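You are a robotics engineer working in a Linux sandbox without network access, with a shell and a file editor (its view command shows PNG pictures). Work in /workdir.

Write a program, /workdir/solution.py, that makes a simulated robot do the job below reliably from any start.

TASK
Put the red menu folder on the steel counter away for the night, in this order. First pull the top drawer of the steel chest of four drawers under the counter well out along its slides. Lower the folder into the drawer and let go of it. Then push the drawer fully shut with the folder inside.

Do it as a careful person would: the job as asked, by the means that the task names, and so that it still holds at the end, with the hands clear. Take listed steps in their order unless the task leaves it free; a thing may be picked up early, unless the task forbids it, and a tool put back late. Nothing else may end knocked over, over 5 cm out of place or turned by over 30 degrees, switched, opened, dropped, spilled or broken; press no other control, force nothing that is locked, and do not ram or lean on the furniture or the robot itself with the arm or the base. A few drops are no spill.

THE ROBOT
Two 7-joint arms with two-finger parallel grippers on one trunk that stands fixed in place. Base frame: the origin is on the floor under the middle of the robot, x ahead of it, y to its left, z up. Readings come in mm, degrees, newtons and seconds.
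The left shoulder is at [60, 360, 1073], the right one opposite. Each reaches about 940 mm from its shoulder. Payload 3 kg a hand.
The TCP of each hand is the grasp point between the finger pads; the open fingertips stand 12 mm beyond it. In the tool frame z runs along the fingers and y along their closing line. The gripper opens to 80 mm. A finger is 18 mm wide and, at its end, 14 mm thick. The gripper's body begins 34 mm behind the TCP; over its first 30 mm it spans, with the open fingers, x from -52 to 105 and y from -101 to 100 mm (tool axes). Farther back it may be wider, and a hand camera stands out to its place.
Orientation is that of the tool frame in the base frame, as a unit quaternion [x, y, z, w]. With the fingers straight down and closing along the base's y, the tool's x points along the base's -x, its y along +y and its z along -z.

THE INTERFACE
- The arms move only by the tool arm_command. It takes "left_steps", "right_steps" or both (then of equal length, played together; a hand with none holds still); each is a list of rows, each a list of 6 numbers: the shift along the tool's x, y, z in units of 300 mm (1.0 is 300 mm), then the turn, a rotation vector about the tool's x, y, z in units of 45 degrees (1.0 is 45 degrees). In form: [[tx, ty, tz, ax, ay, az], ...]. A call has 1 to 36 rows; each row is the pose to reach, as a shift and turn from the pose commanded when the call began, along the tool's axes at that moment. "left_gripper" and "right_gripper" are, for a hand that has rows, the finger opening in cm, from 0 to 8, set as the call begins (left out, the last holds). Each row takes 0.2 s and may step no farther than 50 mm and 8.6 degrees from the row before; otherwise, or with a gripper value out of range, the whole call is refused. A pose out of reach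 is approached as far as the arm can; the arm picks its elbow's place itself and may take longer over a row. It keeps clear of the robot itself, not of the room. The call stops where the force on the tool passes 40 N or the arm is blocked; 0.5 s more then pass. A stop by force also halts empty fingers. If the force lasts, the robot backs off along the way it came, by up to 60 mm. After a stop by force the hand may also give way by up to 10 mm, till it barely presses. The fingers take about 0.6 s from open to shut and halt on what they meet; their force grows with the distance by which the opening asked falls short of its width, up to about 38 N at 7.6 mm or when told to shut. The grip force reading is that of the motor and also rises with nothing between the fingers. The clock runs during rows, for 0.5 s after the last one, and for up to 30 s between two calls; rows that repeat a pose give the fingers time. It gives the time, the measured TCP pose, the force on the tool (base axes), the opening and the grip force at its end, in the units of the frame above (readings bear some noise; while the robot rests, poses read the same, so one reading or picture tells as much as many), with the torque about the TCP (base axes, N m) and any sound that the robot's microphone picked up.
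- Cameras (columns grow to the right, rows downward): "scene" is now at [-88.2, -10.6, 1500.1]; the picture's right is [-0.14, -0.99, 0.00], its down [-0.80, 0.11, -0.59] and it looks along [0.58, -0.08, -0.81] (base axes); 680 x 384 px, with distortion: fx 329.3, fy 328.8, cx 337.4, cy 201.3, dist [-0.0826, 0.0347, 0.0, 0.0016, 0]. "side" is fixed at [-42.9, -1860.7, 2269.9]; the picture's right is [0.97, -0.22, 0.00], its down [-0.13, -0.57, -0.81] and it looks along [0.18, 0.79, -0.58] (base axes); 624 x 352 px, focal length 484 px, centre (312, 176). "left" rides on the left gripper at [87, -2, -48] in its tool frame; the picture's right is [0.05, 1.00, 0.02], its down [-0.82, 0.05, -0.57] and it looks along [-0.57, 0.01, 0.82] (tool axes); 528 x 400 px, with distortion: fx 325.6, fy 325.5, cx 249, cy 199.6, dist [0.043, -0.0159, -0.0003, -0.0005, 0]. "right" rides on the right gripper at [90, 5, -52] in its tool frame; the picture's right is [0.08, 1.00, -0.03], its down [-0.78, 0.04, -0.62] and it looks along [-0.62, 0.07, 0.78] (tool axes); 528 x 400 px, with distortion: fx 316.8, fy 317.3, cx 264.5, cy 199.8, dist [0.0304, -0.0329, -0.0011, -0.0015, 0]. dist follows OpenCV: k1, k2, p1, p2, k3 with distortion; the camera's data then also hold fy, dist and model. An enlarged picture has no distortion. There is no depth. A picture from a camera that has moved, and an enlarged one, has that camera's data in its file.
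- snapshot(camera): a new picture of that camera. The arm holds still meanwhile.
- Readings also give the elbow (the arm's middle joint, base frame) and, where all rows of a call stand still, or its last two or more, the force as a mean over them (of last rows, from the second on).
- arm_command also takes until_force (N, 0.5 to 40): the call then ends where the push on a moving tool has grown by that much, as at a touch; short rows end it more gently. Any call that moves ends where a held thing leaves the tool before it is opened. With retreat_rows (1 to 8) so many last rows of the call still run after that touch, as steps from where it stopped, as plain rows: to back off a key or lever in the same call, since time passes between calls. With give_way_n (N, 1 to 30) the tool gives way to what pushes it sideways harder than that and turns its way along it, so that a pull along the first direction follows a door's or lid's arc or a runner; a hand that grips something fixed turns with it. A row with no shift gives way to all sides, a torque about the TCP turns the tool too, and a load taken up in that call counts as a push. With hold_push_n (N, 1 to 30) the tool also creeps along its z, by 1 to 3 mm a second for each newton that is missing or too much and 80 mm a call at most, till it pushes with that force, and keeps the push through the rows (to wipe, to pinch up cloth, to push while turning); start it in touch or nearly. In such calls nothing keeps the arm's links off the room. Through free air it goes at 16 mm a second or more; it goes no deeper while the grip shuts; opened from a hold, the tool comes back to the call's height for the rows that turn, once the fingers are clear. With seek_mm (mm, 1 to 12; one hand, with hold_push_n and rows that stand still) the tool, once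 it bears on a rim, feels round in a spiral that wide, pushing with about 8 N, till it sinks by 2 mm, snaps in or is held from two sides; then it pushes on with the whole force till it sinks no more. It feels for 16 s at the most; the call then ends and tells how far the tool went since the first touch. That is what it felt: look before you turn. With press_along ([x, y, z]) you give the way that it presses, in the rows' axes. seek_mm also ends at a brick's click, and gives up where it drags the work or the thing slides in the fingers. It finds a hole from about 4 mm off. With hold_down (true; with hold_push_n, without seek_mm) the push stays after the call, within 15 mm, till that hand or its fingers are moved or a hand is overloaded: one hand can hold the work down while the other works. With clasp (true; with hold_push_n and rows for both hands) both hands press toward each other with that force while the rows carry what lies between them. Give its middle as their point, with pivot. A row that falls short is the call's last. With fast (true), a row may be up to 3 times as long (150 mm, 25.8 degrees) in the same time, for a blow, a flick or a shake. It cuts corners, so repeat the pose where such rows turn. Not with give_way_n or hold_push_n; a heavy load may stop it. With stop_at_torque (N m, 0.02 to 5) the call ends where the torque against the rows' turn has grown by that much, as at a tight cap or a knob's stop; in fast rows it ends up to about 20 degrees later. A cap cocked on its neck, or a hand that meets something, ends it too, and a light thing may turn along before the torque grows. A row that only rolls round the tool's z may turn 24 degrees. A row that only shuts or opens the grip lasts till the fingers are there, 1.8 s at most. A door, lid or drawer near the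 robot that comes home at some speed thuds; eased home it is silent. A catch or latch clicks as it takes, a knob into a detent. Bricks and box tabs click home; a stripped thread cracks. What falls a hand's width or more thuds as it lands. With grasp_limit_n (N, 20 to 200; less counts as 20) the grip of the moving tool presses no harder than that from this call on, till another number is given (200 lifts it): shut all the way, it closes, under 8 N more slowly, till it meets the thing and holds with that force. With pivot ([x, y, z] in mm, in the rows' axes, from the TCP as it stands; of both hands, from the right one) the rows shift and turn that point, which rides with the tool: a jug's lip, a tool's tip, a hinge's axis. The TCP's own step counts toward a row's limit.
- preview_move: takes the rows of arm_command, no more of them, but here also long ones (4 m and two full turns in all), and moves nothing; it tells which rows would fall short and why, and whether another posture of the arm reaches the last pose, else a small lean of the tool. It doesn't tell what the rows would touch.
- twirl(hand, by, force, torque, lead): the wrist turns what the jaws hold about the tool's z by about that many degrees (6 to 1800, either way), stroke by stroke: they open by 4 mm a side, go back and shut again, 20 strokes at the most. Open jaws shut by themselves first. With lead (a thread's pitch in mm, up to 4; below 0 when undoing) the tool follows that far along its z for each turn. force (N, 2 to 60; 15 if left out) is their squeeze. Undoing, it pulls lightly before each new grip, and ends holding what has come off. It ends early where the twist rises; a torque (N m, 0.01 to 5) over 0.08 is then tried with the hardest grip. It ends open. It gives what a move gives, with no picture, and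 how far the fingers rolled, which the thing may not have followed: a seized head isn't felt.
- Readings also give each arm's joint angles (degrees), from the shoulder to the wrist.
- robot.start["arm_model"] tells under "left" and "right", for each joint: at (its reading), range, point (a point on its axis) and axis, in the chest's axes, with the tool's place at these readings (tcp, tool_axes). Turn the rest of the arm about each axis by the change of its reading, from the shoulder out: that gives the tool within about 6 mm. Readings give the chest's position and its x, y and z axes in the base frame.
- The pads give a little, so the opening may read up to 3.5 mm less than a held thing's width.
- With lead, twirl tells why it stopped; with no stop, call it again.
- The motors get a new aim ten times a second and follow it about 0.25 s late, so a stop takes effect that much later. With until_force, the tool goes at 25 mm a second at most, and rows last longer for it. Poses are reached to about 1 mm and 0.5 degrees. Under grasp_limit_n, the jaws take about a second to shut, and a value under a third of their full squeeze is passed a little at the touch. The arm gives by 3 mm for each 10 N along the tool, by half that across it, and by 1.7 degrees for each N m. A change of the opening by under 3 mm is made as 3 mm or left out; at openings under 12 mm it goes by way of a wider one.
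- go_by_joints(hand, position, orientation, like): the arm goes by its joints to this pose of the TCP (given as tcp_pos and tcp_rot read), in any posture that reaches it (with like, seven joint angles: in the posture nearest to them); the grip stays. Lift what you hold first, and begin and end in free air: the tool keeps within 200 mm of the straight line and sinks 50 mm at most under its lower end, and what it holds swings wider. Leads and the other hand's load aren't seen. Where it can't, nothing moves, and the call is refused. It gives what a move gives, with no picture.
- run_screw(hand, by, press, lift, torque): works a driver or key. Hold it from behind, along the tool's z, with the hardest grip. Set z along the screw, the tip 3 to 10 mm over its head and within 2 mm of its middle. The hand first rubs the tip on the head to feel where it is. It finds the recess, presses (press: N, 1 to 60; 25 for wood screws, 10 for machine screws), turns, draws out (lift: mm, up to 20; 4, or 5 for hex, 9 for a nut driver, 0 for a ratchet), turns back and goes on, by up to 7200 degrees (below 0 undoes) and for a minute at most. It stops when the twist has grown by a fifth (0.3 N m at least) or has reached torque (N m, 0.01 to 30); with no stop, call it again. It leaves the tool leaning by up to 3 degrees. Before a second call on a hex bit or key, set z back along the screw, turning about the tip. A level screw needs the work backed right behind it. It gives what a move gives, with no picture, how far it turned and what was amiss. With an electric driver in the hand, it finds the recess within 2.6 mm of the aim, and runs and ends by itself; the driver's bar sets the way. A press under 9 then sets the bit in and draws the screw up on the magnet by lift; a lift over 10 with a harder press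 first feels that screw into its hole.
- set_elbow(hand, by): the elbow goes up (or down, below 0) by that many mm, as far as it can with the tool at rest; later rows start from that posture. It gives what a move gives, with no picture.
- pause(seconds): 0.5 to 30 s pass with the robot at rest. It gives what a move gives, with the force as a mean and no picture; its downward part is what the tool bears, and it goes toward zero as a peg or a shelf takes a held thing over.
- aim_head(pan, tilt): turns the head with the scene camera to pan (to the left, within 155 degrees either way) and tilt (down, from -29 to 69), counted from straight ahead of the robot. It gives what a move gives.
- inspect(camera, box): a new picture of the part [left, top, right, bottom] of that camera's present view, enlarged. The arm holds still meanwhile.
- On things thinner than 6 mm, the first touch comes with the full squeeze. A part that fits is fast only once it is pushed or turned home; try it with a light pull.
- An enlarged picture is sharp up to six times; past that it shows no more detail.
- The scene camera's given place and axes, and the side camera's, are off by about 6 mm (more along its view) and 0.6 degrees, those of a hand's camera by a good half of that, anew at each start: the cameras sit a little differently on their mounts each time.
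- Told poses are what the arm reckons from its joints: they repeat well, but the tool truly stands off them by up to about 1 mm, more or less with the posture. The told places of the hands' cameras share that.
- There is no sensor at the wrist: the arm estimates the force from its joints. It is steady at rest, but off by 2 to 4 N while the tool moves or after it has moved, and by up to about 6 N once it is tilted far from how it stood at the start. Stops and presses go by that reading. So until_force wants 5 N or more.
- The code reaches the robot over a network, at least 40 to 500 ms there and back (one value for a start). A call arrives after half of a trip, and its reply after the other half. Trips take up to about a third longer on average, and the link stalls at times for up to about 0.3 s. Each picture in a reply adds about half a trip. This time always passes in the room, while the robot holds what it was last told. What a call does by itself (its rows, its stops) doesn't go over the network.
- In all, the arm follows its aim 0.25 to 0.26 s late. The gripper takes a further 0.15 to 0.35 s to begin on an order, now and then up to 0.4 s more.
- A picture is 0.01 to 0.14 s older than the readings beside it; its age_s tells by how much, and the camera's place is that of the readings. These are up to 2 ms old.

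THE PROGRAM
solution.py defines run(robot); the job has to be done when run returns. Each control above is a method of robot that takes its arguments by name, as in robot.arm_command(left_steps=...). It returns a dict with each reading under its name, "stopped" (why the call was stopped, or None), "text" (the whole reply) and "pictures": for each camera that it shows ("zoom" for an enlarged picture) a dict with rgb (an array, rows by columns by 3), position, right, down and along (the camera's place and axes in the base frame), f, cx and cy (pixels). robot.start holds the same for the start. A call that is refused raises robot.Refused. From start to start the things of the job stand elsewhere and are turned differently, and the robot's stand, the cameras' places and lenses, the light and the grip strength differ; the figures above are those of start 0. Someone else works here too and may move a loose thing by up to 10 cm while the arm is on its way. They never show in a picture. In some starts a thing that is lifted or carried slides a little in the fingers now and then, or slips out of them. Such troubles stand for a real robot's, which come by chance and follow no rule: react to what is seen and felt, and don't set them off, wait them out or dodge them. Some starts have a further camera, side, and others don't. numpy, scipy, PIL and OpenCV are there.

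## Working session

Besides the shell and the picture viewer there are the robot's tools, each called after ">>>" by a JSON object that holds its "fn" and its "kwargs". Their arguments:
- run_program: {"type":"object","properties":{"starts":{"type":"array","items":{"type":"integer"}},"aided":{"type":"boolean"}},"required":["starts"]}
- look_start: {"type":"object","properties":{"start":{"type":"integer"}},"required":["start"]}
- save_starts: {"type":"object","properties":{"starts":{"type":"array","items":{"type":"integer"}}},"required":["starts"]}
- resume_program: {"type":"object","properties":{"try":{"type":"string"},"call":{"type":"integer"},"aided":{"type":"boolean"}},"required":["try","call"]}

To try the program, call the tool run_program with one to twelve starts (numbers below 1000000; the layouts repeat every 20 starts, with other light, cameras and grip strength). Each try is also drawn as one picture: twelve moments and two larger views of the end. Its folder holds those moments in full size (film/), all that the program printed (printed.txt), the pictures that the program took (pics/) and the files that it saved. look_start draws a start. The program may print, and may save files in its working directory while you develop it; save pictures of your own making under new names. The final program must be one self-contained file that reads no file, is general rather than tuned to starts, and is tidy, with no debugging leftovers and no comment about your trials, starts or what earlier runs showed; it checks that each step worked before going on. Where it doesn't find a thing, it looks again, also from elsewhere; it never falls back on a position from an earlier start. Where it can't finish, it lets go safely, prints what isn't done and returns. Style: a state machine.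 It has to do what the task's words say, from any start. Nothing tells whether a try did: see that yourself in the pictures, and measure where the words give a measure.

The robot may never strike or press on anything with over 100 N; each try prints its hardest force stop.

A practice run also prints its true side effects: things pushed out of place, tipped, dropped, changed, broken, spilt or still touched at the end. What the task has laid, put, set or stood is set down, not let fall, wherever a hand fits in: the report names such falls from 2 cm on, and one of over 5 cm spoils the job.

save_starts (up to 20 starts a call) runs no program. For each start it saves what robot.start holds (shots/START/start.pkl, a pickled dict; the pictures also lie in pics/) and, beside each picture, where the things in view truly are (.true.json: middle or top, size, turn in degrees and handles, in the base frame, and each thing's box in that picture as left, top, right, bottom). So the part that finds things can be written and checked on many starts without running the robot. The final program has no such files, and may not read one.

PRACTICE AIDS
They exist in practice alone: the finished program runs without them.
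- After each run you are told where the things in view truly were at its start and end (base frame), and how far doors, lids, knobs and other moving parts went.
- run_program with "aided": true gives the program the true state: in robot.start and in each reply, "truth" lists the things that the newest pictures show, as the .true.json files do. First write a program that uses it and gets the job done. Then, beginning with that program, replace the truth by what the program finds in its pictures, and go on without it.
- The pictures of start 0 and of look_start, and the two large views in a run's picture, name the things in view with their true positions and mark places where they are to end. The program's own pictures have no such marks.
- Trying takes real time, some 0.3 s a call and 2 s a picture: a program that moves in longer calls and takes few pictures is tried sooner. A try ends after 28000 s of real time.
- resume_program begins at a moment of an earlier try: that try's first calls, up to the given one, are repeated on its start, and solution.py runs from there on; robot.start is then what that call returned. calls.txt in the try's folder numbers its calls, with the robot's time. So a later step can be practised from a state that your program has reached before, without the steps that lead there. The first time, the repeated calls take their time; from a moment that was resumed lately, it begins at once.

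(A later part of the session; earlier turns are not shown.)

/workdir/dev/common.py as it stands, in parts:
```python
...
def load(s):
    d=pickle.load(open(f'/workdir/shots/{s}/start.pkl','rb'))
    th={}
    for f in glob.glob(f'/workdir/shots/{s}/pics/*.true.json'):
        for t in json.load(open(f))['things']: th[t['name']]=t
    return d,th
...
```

View /workdir/pics/a.png

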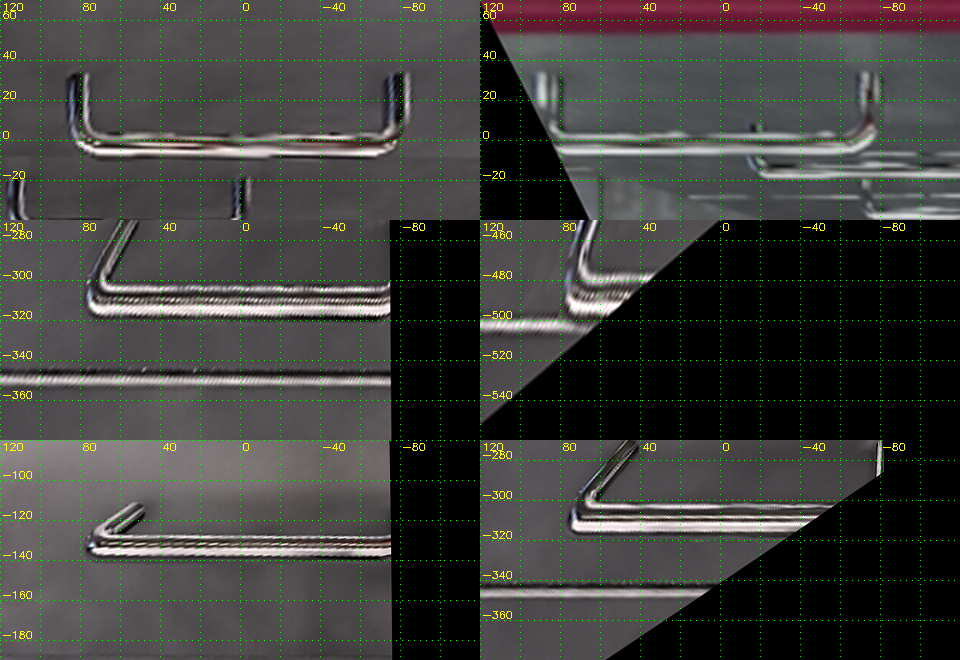

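```bash
cd /workdir; cat > dev/p_vision.py <<'E'
"""Put the menu folder away in the top drawer under the bar counter.

The left hand works the drawer and the right hand the folder. Lengths are in mm and
angles in degrees. Places are given in the counter's frame: n into the counter from
its front edge, u to the left from the middle of the chest, z up from the counter top.
"""
import cv2
import numpy as np
from scipy.optimize import least_squares
from scipy.spatial.transform import Rotation

UP = np.array([0.0, 0.0, 1.0])

# The furniture. A shut drawer's handle lies plumb under the counter's edge.
HANDLE_Z = -132.6           # the top drawer's handle
HANDLE_PITCH = 178.0        # from one handle down to the next
PANEL_N = 46.0              # middle of the drawer's front panel, behind its handle
PANEL_THICKNESS = 23.0
PANEL_HALF_WIDTH = 305.0
RIM_Z = -52.0
FLOOR_Z = -202.0
INSIDE_N = (58.0, 609.0)    # the drawer's inside, behind its handle
INSIDE_HALF_WIDTH = 280.0
POLISHER_CORNER = (55.0, 5.0)   # (n, u) of its front right corner
LANE_RIGHT_U = -270.0       # glasses stand to the right of this line
FOLDER_SIZE = (286.0, 203.0, 21.0)  # usual size; the real one is measured

# The robot.
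PLATFORM_X = 172.0          # front edge of the plate that bears the arms
SHOULDER = {"left": np.array([60.0, 360.0, 1073.0]), "right": np.array([60.0, -360.0, 1073.0])}
PARK = {"left": np.array([340.0, 520.0, 1220.0]), "right": np.array([400.0, -400.0, 1220.0])}
PALM = 34.0                 # behind the TCP


class Trouble(Exception):
    """A step did not work out."""


def sin(angle):
    return np.sin(np.radians(angle))


def cos(angle):
    return np.cos(np.radians(angle))


def turn_z(angle):
    return Rotation.from_euler("z", angle, degrees=True).as_matrix()


class Frame:
    """A level frame: its origin in the base frame and the heading of its n axis."""

    def __init__(self, origin, yaw):
        self.origin, self.yaw = np.array(origin, float), float(yaw)
        self.axes = turn_z(yaw)
        self.n, self.u = self.axes[:, 0], self.axes[:, 1]

    def at(self, n, u, z):
        return self.origin + self.axes @ np.array([n, u, z], float)

    def local(self, points):
        return (np.asarray(points) - self.origin) @ self.axes

    def tool(self, pitch, camera, yaw=0.0):
        """Tool axes: fingers into the counter, pitched down, the camera on the given side."""
        z = np.array([cos(pitch), 0.0, -sin(pitch)])
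        x = np.array({"left": [0.0, 1.0, 0.0], "right": [0.0, -1.0, 0.0],
                      "far": [sin(pitch), 0.0, cos(pitch)]}[camera])
        return self.axes @ turn_z(yaw) @ np.column_stack([x, np.cross(z, x), z])


# ---------------------------------------------------------------------------- vision

class Picture:
    """A picture with its camera's geometry."""

    def __init__(self, data):
        self.rgb = np.asarray(data["rgb"], np.float32)
        self.position = np.array(data["position"], float)
        self.axes = np.array([data["right"], data["down"], data["along"]], float)
        self.focal = np.array([data["f"], data.get("fy", data["f"])], float)
        self.centre = np.array([data["cx"], data["cy"]], float)
        self.dist = np.array(data.get("dist", np.zeros(5)), float)

    def project(self, points):
        """Pixels of base-frame points; far outside the picture for points out of view."""
        seen = (np.asarray(points) - self.position) @ self.axes.T
        depth = np.maximum(seen[..., 2], 1e-3)
        x, y = seen[..., 0] / depth, seen[..., 1] / depth
        r2 = x * x + y * y
        k1, k2, p1, p2, k3 = self.dist
        gain = 1 + r2 * (k1 + r2 * (k2 + r2 * k3))
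        pixels = np.stack([x * gain + 2 * p1 * x * y + p2 * (r2 + 2 * x * x),
                           y * gain + 2 * p2 * x * y + p1 * (r2 + 2 * y * y)], -1) * self.focal + self.centre
        pixels[r2 > 2.5] = -1000.0
        return pixels

    def on_level(self, pixels, height):
        """Where the rays through these pixels meet the level plane at that height."""
        matrix = np.array([[self.focal[0], 0, self.centre[0]], [0, self.focal[1], self.centre[1]], [0, 0, 1]])
        flat = cv2.undistortPoints(np.asarray(pixels, float).reshape(-1, 1, 2), matrix, self.dist)[:, 0]
        rays = np.column_stack([flat, np.ones(len(flat))]) @ self.axes
        return self.position + rays * ((height - self.position[2]) / np.minimum(rays[:, 2:], -1e-3))

    def sample(self, image, points, outside=0.0):
        """Values of an image of this view at a 2-D array of base-frame points."""
        return cv2.remap(image, self.project(points).astype(np.float32), None, cv2.INTER_LINEAR,
                         borderMode=cv2.BORDER_CONSTANT, borderValue=outside)

    def shade(self):
        grey = self.rgb.mean(axis=2)
        return np.log(cv2.GaussianBlur(grey, (0, 0), 0.7) + 0.4 * np.median(grey) + 1.0)

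    def contrast(self):
        shade = self.shade()
        return np.tanh(np.hypot(cv2.Sobel(shade, cv2.CV_32F, 1, 0), cv2.Sobel(shade, cv2.CV_32F, 0, 1)))


def plane(origin, down, across, rows, columns):
    """A grid of points on a plane."""
    return origin + rows[:, None, None] * down + columns[None, :, None] * across


def handle_score(contrast, step, width):
    """How much each place of a rectified contrast image looks like the middle of a handle:
    a busy bar along the rows, with plain steel over and under it and beyond both ends."""
    def mean(length, height, down=0.0, across=0.0):
        size = (2 * int(length / step / 2) + 1, 2 * int(height / step / 2) + 1)
        shift = np.float32([[1, 0, -across / step], [0, 1, -down / step]])
        return cv2.warpAffine(cv2.blur(contrast, size), shift, contrast.shape[::-1], borderMode=cv2.BORDER_REPLICATE)

    bar = np.minimum(mean(80, width, across=-40), mean(80, width, across=40))
    ends = np.maximum(mean(40, width, across=-112), mean(40, width, across=112))
    sides = mean(120, 8, down=-width / 2 - 9) + mean(120, 8, down=width / 2 + 9)
    return (bar + mean(166, width)) / 2 - 0.7 * ends - 0.3 * sides


def find_chest(picture, top_height=860.0, step=3.0):
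    """Roughly find the chest by its column of handles. Gives (frame, drawer's opening) or None."""
    contrast = picture.contrast()
    span = np.arange(-480.0, 481.0, step)
    middle = np.array([680.0, 0.0, top_height])
    levels = [picture.sample(contrast, plane(middle + UP * (HANDLE_Z - k * HANDLE_PITCH),
                                             np.array([1.0, 0, 0]), np.array([0, 1.0, 0]), span, span))
              for k in range(4)]
    pivot, reach = (len(span) - 1) / 2, int(150 / step)
    best = (0.0, None)
    for yaw in np.arange(-72.0, 73.0, 3.0):
        warp = cv2.getRotationMatrix2D((pivot, pivot), -yaw, 1.0)
        top, *lower = [handle_score(cv2.warpAffine(level, warp, level.shape), step, 18.0) for level in levels]
        # The top handle may stand out from the others.
        ajar = cv2.dilate(top, np.ones((reach + 3, 1), np.uint8), anchor=(0, reach))
        parts = np.sort([ajar] + [cv2.dilate(score, np.ones((3, 1), np.uint8)) for score in lower], axis=0)
        total = parts[1] + parts[2] + 0.5 * parts[0]
        row, column = np.unravel_index(np.argmax(total), total.shape)
        if total[row, column] > best[0] and row >= reach:
            stands_out = reach - np.argmax(top[row - reach:row + 3, column])
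            frame = Frame(Frame(middle, yaw).at(span[row], span[column], 0), yaw)
            best = (total[row, column], (frame, max(0.0, stands_out * step)))
    return best if best[0] > 0.0 else None


def square_up(pictures, frame, span):
    """The frame, turned by up to span degrees so that the furniture's long edges run along u."""
    shades = [picture.shade() for picture in pictures]
    yaws = frame.yaw + np.linspace(-span, span, 33)
    sharpness = np.zeros(len(yaws))
    for i, yaw in enumerate(yaws):
        trial = Frame(frame.origin, yaw)
        for picture, shade in zip(pictures, shades):
            centre = trial.at(0, 0, -80)
            down = np.cross(trial.u, centre - picture.position)
            grid = plane(centre, down / np.linalg.norm(down), trial.u,
                         np.arange(-170.0, 170.0, 1.0), np.arange(-280.0, 281.0, 4.0))
            slope = np.nan_to_num(np.diff(picture.sample(shade, grid, np.nan), axis=0))
            sharpness[i] += np.sum(slope.mean(axis=1) ** 2)
    weights = np.maximum(sharpness - 0.9 * sharpness.max(), 0.0) + 1e-12
    return Frame(frame.origin, np.average(yaws, weights=weights))


def sight_handle(picture, frame, expected, span):
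    """A point on the line of sight to the middle of the handle expected there, or None."""
    across = np.cross(frame.u, expected - picture.position)
    across /= np.linalg.norm(across)
    rows, columns = np.arange(-span - 30.0, span + 31.0), np.arange(-span - 140.0, span + 141.0)
    contrast = picture.sample(picture.contrast(), plane(expected, across, frame.u, rows, columns))
    score = handle_score(contrast, 1.0, 14.0)[30:-30, 140:-140]
    row, column = np.unravel_index(np.argmax(cv2.GaussianBlur(score, (0, 0), 1.5)), score.shape)
    if score[row, column] < 0.08:
        return None
    return expected + rows[30 + row] * across + columns[140 + column] * frame.u
E
cat > dev/t1.py <<'E'
import sys,time; from common import load,frame as tframe,np
from p_vision import *
for s in range(40):
    d,th=load(s); o,F=tframe(th); yaw=np.degrees(np.arctan2(F[1,0],F[0,0])); t=time.time()
    p=Picture(d['pictures']['scene']); r=find_chest(p)
    sc,(fr,op)=r; f2=square_up([p],fr,5)
    print(s,'%.2f'%sc,((fr.origin-o)@F).round(),'yaw err %.1f %.1f'%(fr.yaw-yaw,f2.yaw-yaw),'open',op,th['bar tool drawer']['now'],'%.1fs'%(time.time()-t))
E
cd dev; python3 t1.py
```

```text
0 1.42 [-5. 13.  0.] yaw err 1.4 -0.2 open 24.0 26.9 1.2s
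1 1.16 [-1.  5. -9.] yaw err -1.3 -0.3 open 0.0 0.0 1.3s
2 1.20 [ 4. 12. -3.] yaw err -1.3 0.3 open 141.0 0.0 1.3s
3 1.50 [-0. -5.  0.] yaw err -0.6 -0.8 open 30.0 31.9 1.1s
4 1.46 [ 4.  5. 10.] yaw err -0.3 -0.7 open 75.0 77.2 1.3s
5 1.37 [ -1. -13.   4.] yaw err -1.7 0.5 open 54.0 54.3 1.2s
6 1.44 [  4.  -9. -10.] yaw err -1.4 0.2 open 27.0 29.8 1.2s
7 1.21 [-12.  12.  -7.] yaw err -1.3 -0.6 open 90.0 96.5 1.1s
8 1.36 [-6.  3.  6.] yaw err -1.0 -0.3 open 0.0 0.0 1.1s
9 1.03 [ 9. 30.  2.] yaw err 1.0 0.1 open 63.0 61.3 1.2s
10 1.09 [ 5. -4. -5.] yaw err -0.1 0.4 open 6.0 0.0 1.2s
11 1.37 [  2. -14.   3.] yaw err 0.5 0.6 open 36.0 35.1 1.2s
12 1.28 [ 0. 10.  5.] yaw err -0.5 0.0 open 54.0 56.1 1.3s
13 1.29 [20. 11. -3.] yaw err 0.2 0.3 open 33.0 31.1 1.3s
14 1.01 [12.  1.  2.] yaw err 2.1 -0.1 open 6.0 0.0 1.3s
15 1.02 [-13.   6.   3.] yaw err -0.9 0.3 open 3.0 0.0 1.3s
16 1.03 [-10.  15.   9.] yaw err -0.7 -0.3 open 66.0 60.4 1.3s
17 1.52 [10. 18.  4.] yaw err -0.2 0.4 open 75.0 76.9 1.2s
18 1.49 [-17.  -9.   2.] yaw err -1.0 -0.4 open 0.0 0.0 1.2s
19 1.32 [-3. -3. -7.] yaw err 0.5 -0.3 open 45.0 47.4 1.2s
20 1.20 [17. -0.  0.] yaw err -1.6 -0.3 open 30.0 26.9 1.2s
21 1.49 [14. -1. -9.] yaw err -1.3 -1.0 open 0.0 0.0 1.2s
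22 1.39 [10.  9. -3.] yaw err -1.3 0.5 open 0.0 0.0 1.2s
23 1.41 [-3. -2.  0.] yaw err -0.6 -0.5 open 30.0 31.9 1.2s
24 1.31 [-11.  -1.  10.] yaw err -0.3 0.2 open 75.0 77.2 1.2s
25 1.42 [-6. -1.  4.] yaw err -1.7 -0.4 open 51.0 54.3 1.1s
26 1.26 [ 11. -13. -10.] yaw err 1.8 0.9 open 21.0 29.8 1.2s
27 1.44 [-0. 18. -7.] yaw err -1.3 -0.4 open 93.0 96.5 1.1s
28 1.41 [-6.  3.  6.] yaw err -1.0 0.3 open 0.0 0.0 1.1s
29 0.98 [-12.   3.   2.] yaw err 1.0 0.7 open 63.0 61.3 1.1s
30 1.05 [ 11. -10.  -5.] yaw err -0.1 0.0 open 3.0 0.0 1.2s
31 1.45 [-16.  -2.   3.] yaw err 0.5 0.1 open 30.0 35.1 1.2s
32 1.30 [  6. -14.   5.] yaw err -0.5 -0.1 open 54.0 56.1 1.2s
33 1.45 [20. -4. -3.] yaw err 0.2 0.3 open 30.0 31.1 1.2s
34 1.07 [ 7. -7.  2.] yaw err -0.9 -0.3 open 9.0 0.0 1.1s
35 1.02 [-5. -9.  3.] yaw err -0.9 -0.1 open 0.0 0.0 1.2s
36 1.28 [-7.  6.  9.] yaw err -0.7 -0.9 open 63.0 60.4 1.2s
37 1.08 [22.  6.  4.] yaw err -0.2 0.1 open 84.0 76.9 1.2s
38 1.46 [7. 3. 2.] yaw err -1.0 -0.4 open 0.0 0.0 1.3s
39 1.42 [-4. 21. -7.] yaw err 0.5 -0.5 open 42.0 47.4 1.3s
```

```bash
cd /workdir; ls; ls dev runs; cat dev/p_vision.py
```

```text
dev
pics
runs
shots
solution.py
start0
dev:
a1.py
a2.py
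a3.py
a4.py
a5.py
base.py
common.py
e1.py
e2.py
e3.py
e4.py
e5.py
e6.py
kin.py
mont.py
p_vision.py
t1.py

runs:
002_start0
004_start0
005_start0
006_start0
007_start0
008_start3
"""Put the menu folder away in the top drawer under the bar counter.

The left hand works the drawer and the right hand the folder. Lengths are in mm and
angles in degrees. Places are given in the counter's frame: n into the counter from
its front edge, u to the left from the middle of the chest, z up from the counter top.
"""
import cv2
import numpy as np
from scipy.optimize import least_squares
from scipy.spatial.transform import Rotation

UP = np.array([0.0, 0.0, 1.0])

# The furniture. A shut drawer's handle lies plumb under the counter's edge.
HANDLE_Z = -132.6           # the top drawer's handle
HANDLE_PITCH = 178.0        # from one handle down to the next
PANEL_N = 46.0              # middle of the drawer's front panel, behind its handle
PANEL_THICKNESS = 23.0
PANEL_HALF_WIDTH = 305.0
RIM_Z = -52.0
FLOOR_Z = -202.0
INSIDE_N = (58.0, 609.0)    # the drawer's inside, behind its handle
INSIDE_HALF_WIDTH = 280.0
POLISHER_CORNER = (55.0, 5.0)   # (n, u) of its front right corner
LANE_RIGHT_U = -270.0       # glasses stand to the right of this line
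FOLDER_SIZE = (286.0, 203.0, 21.0)  # usual size; the real one is measured

# The robot.
PLATFORM_X = 172.0          # front edge of the plate that bears the arms
SHOULDER = {"left": np.array([60.0, 360.0, 1073.0]), "right": np.array([60.0, -360.0, 1073.0])}
PARK = {"left": np.array([340.0, 520.0, 1220.0]), "right": np.array([400.0, -400.0, 1220.0])}
PALM = 34.0                 # behind the TCP


class Trouble(Exception):
    """A step did not work out."""


def sin(angle):
    return np.sin(np.radians(angle))


def cos(angle):
    return np.cos(np.radians(angle))


def turn_z(angle):
    return Rotation.from_euler("z", angle, degrees=True).as_matrix()


class Frame:
    """A level frame: its origin in the base frame and the heading of its n axis."""

    def __init__(self, origin, yaw):
        self.origin, self.yaw = np.array(origin, float), float(yaw)
        self.axes = turn_z(yaw)
        self.n, self.u = self.axes[:, 0], self.axes[:, 1]

    def at(self, n, u, z):
        return self.origin + self.axes @ np.array([n, u, z], float)

    def local(self, points):
        return (np.asarray(points) - self.origin) @ self.axes

    def tool(self, pitch, camera, yaw=0.0):
        """Tool axes: fingers into the counter, pitched down, the camera on the given side."""
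        z = np.array([cos(pitch), 0.0, -sin(pitch)])
        x = np.array({"left": [0.0, 1.0, 0.0], "right": [0.0, -1.0, 0.0],
                      "far": [sin(pitch), 0.0, cos(pitch)]}[camera])
        return self.axes @ turn_z(yaw) @ np.column_stack([x, np.cross(z, x), z])


# ---------------------------------------------------------------------------- vision

class Picture:
    """A picture with its camera's geometry."""

    def __init__(self, data):
        self.rgb = np.asarray(data["rgb"], np.float32)
        self.position = np.array(data["position"], float)
        self.axes = np.array([data["right"], data["down"], data["along"]], float)
        self.focal = np.array([data["f"], data.get("fy", data["f"])], float)
        self.centre = np.array([data["cx"], data["cy"]], float)
        self.dist = np.array(data.get("dist", np.zeros(5)), float)

    def project(self, points):
        """Pixels of base-frame points; far outside the picture for points out of view."""
        seen = (np.asarray(points) - self.position) @ self.axes.T
        depth = np.maximum(seen[..., 2], 1e-3)
        x, y = seen[..., 0] / depth, seen[..., 1] / depth
        r2 = x * x + y * y
        k1, k2, p1, p2, k3 = self.dist
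        gain = 1 + r2 * (k1 + r2 * (k2 + r2 * k3))
        pixels = np.stack([x * gain + 2 * p1 * x * y + p2 * (r2 + 2 * x * x),
                           y * gain + 2 * p2 * x * y + p1 * (r2 + 2 * y * y)], -1) * self.focal + self.centre
        pixels[r2 > 2.5] = -1000.0
        return pixels

    def on_level(self, pixels, height):
        """Where the rays through these pixels meet the level plane at that height."""
        matrix = np.array([[self.focal[0], 0, self.centre[0]], [0, self.focal[1], self.centre[1]], [0, 0, 1]])
        flat = cv2.undistortPoints(np.asarray(pixels, float).reshape(-1, 1, 2), matrix, self.dist)[:, 0]
        rays = np.column_stack([flat, np.ones(len(flat))]) @ self.axes
        return self.position + rays * ((height - self.position[2]) / np.minimum(rays[:, 2:], -1e-3))

    def sample(self, image, points, outside=0.0):
        """Values of an image of this view at a 2-D array of base-frame points."""
        return cv2.remap(image, self.project(points).astype(np.float32), None, cv2.INTER_LINEAR,
                         borderMode=cv2.BORDER_CONSTANT, borderValue=outside)

    def shade(self):
        grey = self.rgb.mean(axis=2)
        return np.log(cv2.GaussianBlur(grey, (0, 0), 0.7) + 0.4 * np.median(grey) + 1.0)

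    def contrast(self):
        shade = self.shade()
        return np.tanh(np.hypot(cv2.Sobel(shade, cv2.CV_32F, 1, 0), cv2.Sobel(shade, cv2.CV_32F, 0, 1)))


def plane(origin, down, across, rows, columns):
    """A grid of points on a plane."""
    return origin + rows[:, None, None] * down + columns[None, :, None] * across


def handle_score(contrast, step, width):
    """How much each place of a rectified contrast image looks like the middle of a handle:
    a busy bar along the rows, with plain steel over and under it and beyond both ends."""
    def mean(length, height, down=0.0, across=0.0):
        size = (2 * int(length / step / 2) + 1, 2 * int(height / step / 2) + 1)
        shift = np.float32([[1, 0, -across / step], [0, 1, -down / step]])
        return cv2.warpAffine(cv2.blur(contrast, size), shift, contrast.shape[::-1], borderMode=cv2.BORDER_REPLICATE)

    bar = np.minimum(mean(80, width, across=-40), mean(80, width, across=40))
    ends = np.maximum(mean(40, width, across=-112), mean(40, width, across=112))
    sides = mean(120, 8, down=-width / 2 - 9) + mean(120, 8, down=width / 2 + 9)
    return (bar + mean(166, width)) / 2 - 0.7 * ends - 0.3 * sides


def find_chest(picture, top_height=860.0, step=3.0):
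    """Roughly find the chest by its column of handles. Gives (frame, drawer's opening) or None."""
    contrast = picture.contrast()
    span = np.arange(-480.0, 481.0, step)
    middle = np.array([680.0, 0.0, top_height])
    levels = [picture.sample(contrast, plane(middle + UP * (HANDLE_Z - k * HANDLE_PITCH),
                                             np.array([1.0, 0, 0]), np.array([0, 1.0, 0]), span, span))
              for k in range(4)]
    pivot, reach = (len(span) - 1) / 2, int(150 / step)
    best = (0.0, None)
    for yaw in np.arange(-72.0, 73.0, 3.0):
        warp = cv2.getRotationMatrix2D((pivot, pivot), -yaw, 1.0)
        top, *lower = [handle_score(cv2.warpAffine(level, warp, level.shape), step, 18.0) for level in levels]
        # The top handle may stand out from the others.
        ajar = cv2.dilate(top, np.ones((reach + 3, 1), np.uint8), anchor=(0, reach))
        parts = np.sort([ajar] + [cv2.dilate(score, np.ones((3, 1), np.uint8)) for score in lower], axis=0)
        total = parts[1] + parts[2] + 0.5 * parts[0]
        row, column = np.unravel_index(np.argmax(total), total.shape)
        if total[row, column] > best[0] and row >= reach:
            stands_out = reach - np.argmax(top[row - reach:row + 3, column])
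            frame = Frame(Frame(middle, yaw).at(span[row], span[column], 0), yaw)
            best = (total[row, column], (frame, max(0.0, stands_out * step)))
    return best if best[0] > 0.0 else None


def square_up(pictures, frame, span):
    """The frame, turned by up to span degrees so that the furniture's long edges run along u."""
    shades = [picture.shade() for picture in pictures]
    yaws = frame.yaw + np.linspace(-span, span, 33)
    sharpness = np.zeros(len(yaws))
    for i, yaw in enumerate(yaws):
        trial = Frame(frame.origin, yaw)
        for picture, shade in zip(pictures, shades):
            centre = trial.at(0, 0, -80)
            down = np.cross(trial.u, centre - picture.position)
            grid = plane(centre, down / np.linalg.norm(down), trial.u,
                         np.arange(-170.0, 170.0, 1.0), np.arange(-280.0, 281.0, 4.0))
            slope = np.nan_to_num(np.diff(picture.sample(shade, grid, np.nan), axis=0))
            sharpness[i] += np.sum(slope.mean(axis=1) ** 2)
    weights = np.maximum(sharpness - 0.9 * sharpness.max(), 0.0) + 1e-12
    return Frame(frame.origin, np.average(yaws, weights=weights))


def sight_handle(picture, frame, expected, span):
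    """A point on the line of sight to the middle of the handle expected there, or None."""
    across = np.cross(frame.u, expected - picture.position)
    across /= np.linalg.norm(across)
    rows, columns = np.arange(-span - 30.0, span + 31.0), np.arange(-span - 140.0, span + 141.0)
    contrast = picture.sample(picture.contrast(), plane(expected, across, frame.u, rows, columns))
    score = handle_score(contrast, 1.0, 14.0)[30:-30, 140:-140]
    row, column = np.unravel_index(np.argmax(cv2.GaussianBlur(score, (0, 0), 1.5)), score.shape)
    if score[row, column] < 0.08:
        return None
    return expected + rows[30 + row] * across + columns[140 + column] * frame.u
```

```bash
cd /workdir; cat dev/common.py dev/kin.py dev/base.py
```

```text
import pickle,json,glob,numpy as np,cv2
from PIL import Image
def load(s):
    d=pickle.load(open(f'/workdir/shots/{s}/start.pkl','rb'))
    th={}
    for f in glob.glob(f'/workdir/shots/{s}/pics/*.true.json'):
        for t in json.load(open(f))['things']: th[t['name']]=t
    return d,th
def frame(th):
    dr=th['bar tool drawer']; h=np.array(dr['handles'][0]); c=np.array(dr['centre'])
    n=c-h; n[2]=0; n/=np.linalg.norm(n)
    if 'glasswasher power switch' in th and "polisher's switch" in th:
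        pass
    u=np.array([-n[1],n[0],0]); o=h+n*dr['now']; o[2]=th['menu folder']['foot_top_z'][0]
    return o,np.array([n,u,[0,0,1]]).T
def K(p): return np.array([[p['f'],0,p['cx']],[0,p.get('fy',p['f']),p['cy']],[0,0,1.]])
def Rc(p): return np.array([p['right'],p['down'],p['along']],float)
def proj(p,X):
    X=np.atleast_2d(np.array(X,float)); c=(X-np.array(p['position']))@Rc(p).T
    return cv2.projectPoints(c,np.zeros(3),np.zeros(3),K(p),np.array(p.get('dist',[0]*5),float))[0][:,0]
def ray(p,uv):
    uv=np.atleast_2d(np.array(uv,float))
    q=cv2.undistortPoints(uv[:,None],K(p),np.array(p.get('dist',[0]*5),float))[:,0]
    return np.c_[q,np.ones(len(q))]@Rc(p)
def onz(p,uv,z):
    r=ray(p,uv); o=np.array(p['position']); return o+r*((z-o[2])/r[:,2:3])
def loadpic(path):
    p=json.load(open(path.replace('.png','.json'))); p['rgb']=np.array(Image.open(path).convert('RGB')); return p
def ortho(p,org,ex,ey,xr,yr,res=1.0,grid=50):
    xs=np.arange(xr[0],xr[1],res*np.sign(xr[1]-xr[0])); ys=np.arange(yr[0],yr[1],res*np.sign(yr[1]-yr[0]))
    X=org+xs[None,:,None]*ex+ys[:,None,None]*ey
    c=(X-np.array(p['position']))@Rc(p).T
    a=c[...,0]/c[...,2]; b=c[...,1]/c[...,2]; d=p.get('dist',[0]*5); r2=a*a+b*b
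    k=1+d[0]*r2+d[1]*r2*r2
    u=p['f']*(a*k+2*d[2]*a*b+d[3]*(r2+2*a*a))+p['cx']; v=p.get('fy',p['f'])*(b*k+d[2]*(r2+2*b*b)+2*d[3]*a*b)+p['cy']
    u[(c[...,2]<10)|(r2>2)]=-99
    im=cv2.remap(p['rgb'],u.astype('f4'),v.astype('f4'),cv2.INTER_CUBIC)
    if grid:
        for i,x in enumerate(xs):
            if abs(x/grid-round(x/grid))*grid<res/2:
                im[::6,i]=(0,255,0)
                if round(x)%(2*grid)==0: cv2.putText(im,'%d'%round(x),(i+2,10),0,0.35,(255,255,0))
        for j,y in enumerate(ys):
            if abs(y/grid-round(y/grid))*grid<res/2:
                im[j,::6]=(0,255,0); cv2.putText(im,'%d'%round(y),(2,j-2),0,0.35,(255,255,0))
    return im
def tile(ims,cols,out):
    w=max(i.shape[1] for i in ims); h=max(i.shape[0] for i in ims); rows=(len(ims)+cols-1)//cols
    W=np.zeros((h*rows,w*cols,3),'u1')
    for k,i in enumerate(ims): W[(k//cols)*h:(k//cols)*h+i.shape[0],(k%cols)*w:(k%cols)*w+i.shape[1]]=i if i.ndim==3 else i[...,None]
    Image.fromarray(W).save(out)
import numpy as np
from scipy.spatial.transform import Rotation as Rot
def rodr(a,t):
    x,y,z=a; c,s=np.cos(t),np.sin(t); C=1-c
    return np.array([[c+x*x*C,x*y*C-z*s,x*z*C+y*s],[y*x*C+z*s,c+y*y*C,y*z*C-x*s],[z*x*C-y*s,z*y*C+x*s,c+z*z*C]])
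class Kin:
    def __init__(s,start,hand):
        m=start['arm_model'][hand]; c=np.array(start['chest position'])
        s.q0=np.array(m['at']); s.lim=np.array(m['range']); s.pt=np.array(m['point'])+c
        s.ax=np.array(m['axis']); s.ax/=np.linalg.norm(s.ax,axis=1)[:,None]
        s.tcp=np.array(m['tcp'])+c; s.R0=Rot.from_quat(start[hand+'_tcp_rot']).as_matrix()
    def fk(s,q):
        R=np.eye(3); t=np.zeros(3); P=[];A=[]
        for i in range(7):
            P.append(R@s.pt[i]+t); A.append(R@s.ax[i])
            r=rodr(s.ax[i],np.radians(q[i]-s.q0[i])); t=t+R@(s.pt[i]-r@s.pt[i]); R=R@r
        return R@s.tcp+t,R@s.R0,np.array(P),np.array(A)
    def ik(s,p,R,q,it=80,margin=3):
        q=np.array(q,float)
        for _ in range(it):
            x,Rr,P,A=s.fk(q)
            e=np.r_[(p-x)/300,Rot.from_matrix(R@Rr.T).as_rotvec()]
            if np.abs(e).max()<1e-3: return q
            J=np.r_[np.cross(A,x-P).T/300,A.T]
            d=J.T@np.linalg.solve(J@J.T+2e-3*np.eye(6),e); d*=min(1,0.4/np.abs(d).max())
            q=np.clip(q+np.degrees(d),s.lim[:,0]+margin,s.lim[:,1]-margin)
        return None
    def margin(s,q): return min((q-s.lim[:,0]).min(),(s.lim[:,1]-q).min())
def tool(z,x):
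    z=np.array(z,float); z/=np.linalg.norm(z); x=np.array(x,float); x=x-z*(x@z); x/=np.linalg.norm(x)
    return np.array([x,np.cross(z,x),z]).T
import numpy as np, cv2
from scipy.spatial.transform import Rotation as Rot
np.set_printoptions(precision=1,suppress=True,linewidth=200)
Z=np.array([0,0,1.])
class Arm:
    def __init__(s,robot,hand):
        s.r=robot; s.h=hand; s.kin=Kin(robot.start,hand) if 'arm_model' in robot.start else None; s.read(robot.start); s.p,s.R=s.mp.copy(),s.mR.copy()
    def read(s,r):
        h=s.h; s.last=r; s.mp=np.array(r[h+'_tcp_pos']); s.mR=Rot.from_quat(r[h+'_tcp_rot']).as_matrix()
        s.F=np.array(r[h+'_wrist_force']); s.T=np.array(r[h+'_ft_torque']); s.w=r[h+'_gripper_width']; s.q=np.array(r[h+'_joint angles'])
    def show(s,tag):
        r=s.last
        print(tag,s.h,'t',r['time'],'p',s.mp,'err',s.mp-s.p,'%.1f'%np.degrees(Rot.from_matrix(s.mR@s.R.T).magnitude()),'F',s.F,'T',np.round(s.T*100),'w',s.w,'gf',r[s.h+'_finger_force'],'q',s.q.round(),'stop',r['stopped'],[ (k,r[k]) for k in r if 'sound' in k], list(r.get('pictures',{})))
    def path(s,way,step=30,turn=6,hold=0,grip=None,tag='',sync=False,**kw):
        poses=[]; p0,R0=s.p,s.R
        for p,R in way:
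            rv=Rot.from_matrix(R@R0.T).as_rotvec()
            n=max(1,int(np.ceil(max(np.linalg.norm(p-p0)/step,np.degrees(np.linalg.norm(rv))/turn))))
            poses+=[(p0+(p-p0)*i/n,Rot.from_rotvec(rv*i/n).as_matrix()@R0) for i in range(1,n+1)]
            p0,R0=p,R
        poses+=[poses[-1]]*hold
        while poses:
            part,poses=poses[:36],poses[36:]
            rows=[np.r_[s.R.T@(p-s.p)/300,Rot.from_matrix(s.R.T@R).as_rotvec()/(np.pi/4)].tolist() for p,R in part]
            a={s.h+'_steps':rows}; a.update(kw)
            if grip is not None: a[s.h+'_gripper']=grip/10
            r=s.r.arm_command(**a); s.read(r); s.p,s.R=part[-1]
            s.show(tag)
            if sync or r['stopped'] or 'hold_push_n' in kw or 'give_way_n' in kw:
                s.p,s.R=s.mp.copy(),s.mR.copy()
                if r['stopped']: break
        return r
    def to(s,p,R=None,**kw): return s.path([(np.array(p,float),s.R if R is None else R)],**kw)
    def joints(s,p,R,like,tag=''):
        r=s.r.go_by_joints(hand=s.h,position=list(map(float,p)),orientation=Rot.from_matrix(R).as_quat().tolist(),like=list(map(float,like)))
        s.read(r); s.p,s.R=np.array(p,float),R; s.show(tag); return r
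def truth(r):
    return {t['name']:t for t in r['truth']}
def frame(th):
    dr=th['bar tool drawer']; h=np.array(dr['handles'][0]); c=np.array(dr['centre'])
    n=c-h; n[2]=0; n/=np.linalg.norm(n)
    u=np.array([-n[1],n[0],0]); o=h+n*dr['now']; o[2]=h[2]+132.6
    return o,np.array([n,u,[0,0,1]]).T
```

```bash
cd /workdir; cat dev/e2.py dev/e3.py dev/e5.py dev/e6.py dev/t1.py
```

```text
def run(robot):
    th=truth(robot.start); o,F=frame(th); n,u,z=F.T
    W=lambda a,b,c:o+F@np.array([a,b,c],float)
    h=np.array(th['bar tool drawer']['handles'][0]); now=th['bar tool drawer']['now']
    L=Arm(robot,'left'); Rr=Arm(robot,'right')
    def ori(t,side=-1):
        t=np.radians(t); return tool(n*np.cos(t)-z*np.sin(t),u*side)
    Rr.to(Rr.p+np.array([-100,-150,100]),tag='park')
    L.joints(h-n*120+z*60,ori(25),[60,55,-20,115,-125,50,-90],'pre')
    L.path([(h-n*50,ori(15)),(h+n*2,ori(15))],grip=45,tag='at')
    L.to(L.p,grip=0,hold=3,tag='grip')
    L.path([(W(-100,0,-132.6),ori(15)),(W(-230,0,-132.6),ori(30))],step=20,turn=3,tag='pull')
    L.to(L.p,grip=45,hold=3,tag='open')
    L.path([(W(-262,0,-114),ori(30)),(W(-270,0,20),ori(50)),(W(-189,0,20),ori(90)),(W(-189,0,-68),ori(90))],tag='over')
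    L.to(L.p,grip=0,hold=3,tag='grip2')
    L.to(W(-357,0,-68),step=20,tag='pull2')
    L.to(L.p,grip=60,hold=3,tag='open')
    L.to(W(-357,0,100),tag='up')
    L.to(np.array([350,480,1100.]),tag='park')
    r=robot.snapshot(camera='scene'); print(r['truth'])
    robot.inspect(camera='scene',box=[100,60,440,330])
    robot.snapshot(camera='side')
    Rr.to(W(-250,-50,200),ori(90),tag='look')
    robot.snapshot(camera='right')
    Rr.to(W(-300,-50,100),ori(50),tag='look')
    robot.snapshot(camera='right')
    Rr.to(W(0,-110,200),ori(80),tag='look')
    robot.snapshot(camera='right')
    Rr.to(W(80,-98,55),ori(80),grip=0,tag='above')
    Rr.to(W(80,-98,15),step=8,until_force=6,tag='touch')
    print(Rr.last['text'].split('\n')[0:3])
    Rr.to(Rr.p-n*25,step=5,hold_push_n=8,tag='drag')
    Rr.to(Rr.p+z*50,tag='up')
    r=robot.snapshot(camera='right'); print([t for t in r['truth'] if 'folder' in t['name']])
def run(robot):
    a=np.radians(4.6); n=np.array([np.cos(a),np.sin(a),0]); u=np.cross(Z,n); z=Z; o=np.array([629,69,860.]); F=np.array([n,u,z]).T
    W=lambda a,b,c:o+F@np.array([a,b,c],float)
    Rr=Arm(robot,'right')
    def ori(t,yaw=0,side=-1):
        t=np.radians(t); Y=rodr(Z,np.radians(yaw)); return Y@tool(n*np.cos(t)-z*np.sin(t),u*side)
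    def tr(tag):
        r=robot.snapshot(camera='side'); print('   ',tag,[(((np.array(t['centre'])-o)@F).round(),t['yaw'],t['tilt'],t['foot_top_z']) for t in r['truth'] if 'folder' in t['name']])
    c=np.array([738,-23,870.5]); b=np.radians(2); d=np.array([np.cos(b),np.sin(b),0]); g=c-d*(149.5-27)
    Rr.path([(W(-50,-98,150),ori(70)),(W(-110,-98,100),ori(10,-2.6)),(g-d*70,ori(0,-2.6))],grip=60,tag='pre')
    robot.snapshot(camera='right')
    Rr.to(g,step=12,tag='in')
    robot.snapshot(camera='right')
    Rr.to(g,grip=0,hold=4,tag='grip'); tr('gripped')
    Rr.to(g+z*30,step=8,hold=3,tag='lift'); tr('lifted')
    robot.snapshot(camera='right')
    Rr.to(g+z*60,step=8,hold=3,tag='lift'); tr('lifted')
    robot.pause(seconds=3);tr('waited')
    robot.snapshot(camera='right')
def run(robot):
    a=np.radians(4.6); n=np.array([np.cos(a),np.sin(a),0]); u=np.cross(Z,n); z=Z; o=np.array([629,69,860.]); F=np.array([n,u,z]).T
    W=lambda a,b,c:o+F@np.array([a,b,c],float)
    Rr=Arm(robot,'right')
    def ori(t,yaw=0,side=-1):
        t=np.radians(t); Y=rodr(Z,np.radians(yaw)); return Y@tool(n*np.cos(t)-z*np.sin(t),u*side)
    def tr(tag):
        r=robot.snapshot(camera='side')
        for t in r['truth']:
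            if 'folder' in t['name']:
                al=np.radians(t['tilt']); 
                print('   ',tag,((np.array(t['centre'])-o)@F).round(),t['yaw'],t['tilt'],t['foot_top_z'],'edge z in tool ~%.1f'%((np.array(t['centre'])-Rr.mp)@Rr.mR[:,2]-149.5))
    Lf=299; T=21
    def held(nf,uu,zf,t,ins=27):
        R=ori(t); up=np.cross(R[:,2],u); 
        return W(nf,uu,zf)-R[:,2]*(Lf-ins)+up*T/2,R
    far=139; fl=-202
    Rr.path([held(150,-100,25,10),held(30,-100,25,30),held(-35,-60,20,45),held(-50,-40,-60,60),held(-70,-40,fl+20,75)],step=25,turn=4,tag='in'); tr('in')
    Rr.to(*held(-70,-40,fl-10,75),step=5,until_force=6,tag='down'); tr('down')
    Rr.to(Rr.p,grip=27,hold=3,tag='loosen'); tr('loose')
    Rr.to(Rr.p+Rr.R[:,2]*25,step=5,until_force=6,tag='palm'); tr('palm')
    robot.snapshot(camera='right')
    print('L est',(Rr.mp[2]+34*np.sin(np.radians(75))-10.5*np.cos(np.radians(75))-658)/np.sin(np.radians(75)))
    Rr.to(Rr.mp-Rr.R[:,2]*32,step=8,tag='draw'); tr('drawn')
    Rr.to(Rr.p,grip=0,hold=3,tag='regrip'); tr('regrip')
    robot.snapshot(camera='right')
    nf0=(Rr.mp+Rr.mR[:,2]*(Lf-2)-np.cross(Rr.mR[:,2],u)*T/2-o)@F; print(nf0)
    Rr.path([held(np.interp(t,[26,45,75],[far,60,nf0[0]]),-40,fl,t,2) for t in np.arange(72,25,-3.5)],step=25,turn=4,tag='lay'); tr('lay')
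    Rr.to(Rr.p,grip=80,hold=4,tag='open'); tr('open')
    robot.snapshot(camera='right')
    def lower(h,t):
        R=ori(t); up=np.cross(R[:,2],u); r=Lf
        C=W(far-np.sqrt(r*r-h*h),-40,fl+h)
        return C+up*40,R
    Rr.path([lower(70,36),lower(40,45)],step=8,turn=3,tag='lower'); tr('l1')
    Rr.path([lower(25,50),lower(22,60)],step=6,turn=3,tag='lower'); tr('l2')
    robot.snapshot(camera='right')
    for i in range(3):
        Rr.to(Rr.p-n*10,step=3,tag='back'); tr('b')
    robot.snapshot(camera='right')
    Rr.path([(Rr.p+z*250,ori(70))],tag='up'); tr('up')
def run(robot):
    th=truth(robot.start); o,F=frame(th); n,u,z=F.T
    W=lambda a,b,c:o+F@np.array([a,b,c],float)
    Rr=Arm(robot,'right'); L=Arm(robot,'left')
    def ori(t,yaw=0):
        t=np.radians(t); return rodr(Z,np.radians(yaw))@tool(n*np.sin(t)-z*np.cos(t),n)
    def tr(tag):
        r=robot.snapshot(camera='scene'); print('   ',tag,[(t['name'][:4],((np.array(t['centre'])-o)@F).round(),t['yaw']) for t in r['truth'] if 'folder' in t['name'] or 'high' in t['name']])
    L.to([400,380,1200],tag='park'); Rr.to([400,-380,1200],tag='park')
    robot.aim_head(pan=0,tilt=50); tr('0')
    Rr.joints(W(60,-130,240),ori(35),[15,10,0,100,0,55,-150],'survey')
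    robot.snapshot(camera='right')
    Rr.to(W(180,-160,60),ori(25,6),tag='above')
    Rr.to(W(180,-160,25),step=2.5,until_force=6,tag='touch')
    Rr.to(Rr.p,hold=3,hold_push_n=10,press_along=(Rr.R.T@-z).tolist(),tag='press'); tr('1')
    Rr.to(Rr.p-n*50+u*8,ori(25,-6),step=5,hold_push_n=10,press_along=(Rr.R.T@-z).tolist(),tag='drag'); tr('2')
    Rr.to(Rr.p-n*50,step=5,hold_push_n=10,press_along=(Rr.R.T@-z).tolist(),tag='drag'); tr('3')
    Rr.to(Rr.p-n*40,ori(25,10),step=4,hold_push_n=10,press_along=(Rr.R.T@-z).tolist(),tag='drag'); tr('4')
    Rr.to(Rr.p,ori(25,0),turn=1,hold_push_n=15,press_along=(Rr.R.T@-z).tolist(),tag='twist'); tr('5')
    Rr.to(Rr.p+z*50,sync=True,tag='up'); tr('6')
    Rr.to(W(60,-130,240),ori(35),tag='survey')
    robot.snapshot(camera='right')
import sys,time; from common import load,frame as tframe,np
from p_vision import *
for s in range(40):
    d,th=load(s); o,F=tframe(th); yaw=np.degrees(np.arctan2(F[1,0],F[0,0])); t=time.time()
    p=Picture(d['pictures']['scene']); r=find_chest(p)
    sc,(fr,op)=r; f2=square_up([p],fr,5)
    print(s,'%.2f'%sc,((fr.origin-o)@F).round(),'yaw err %.1f %.1f'%(fr.yaw-yaw,f2.yaw-yaw),'open',op,th['bar tool drawer']['now'],'%.1fs'%(time.time()-t))
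```

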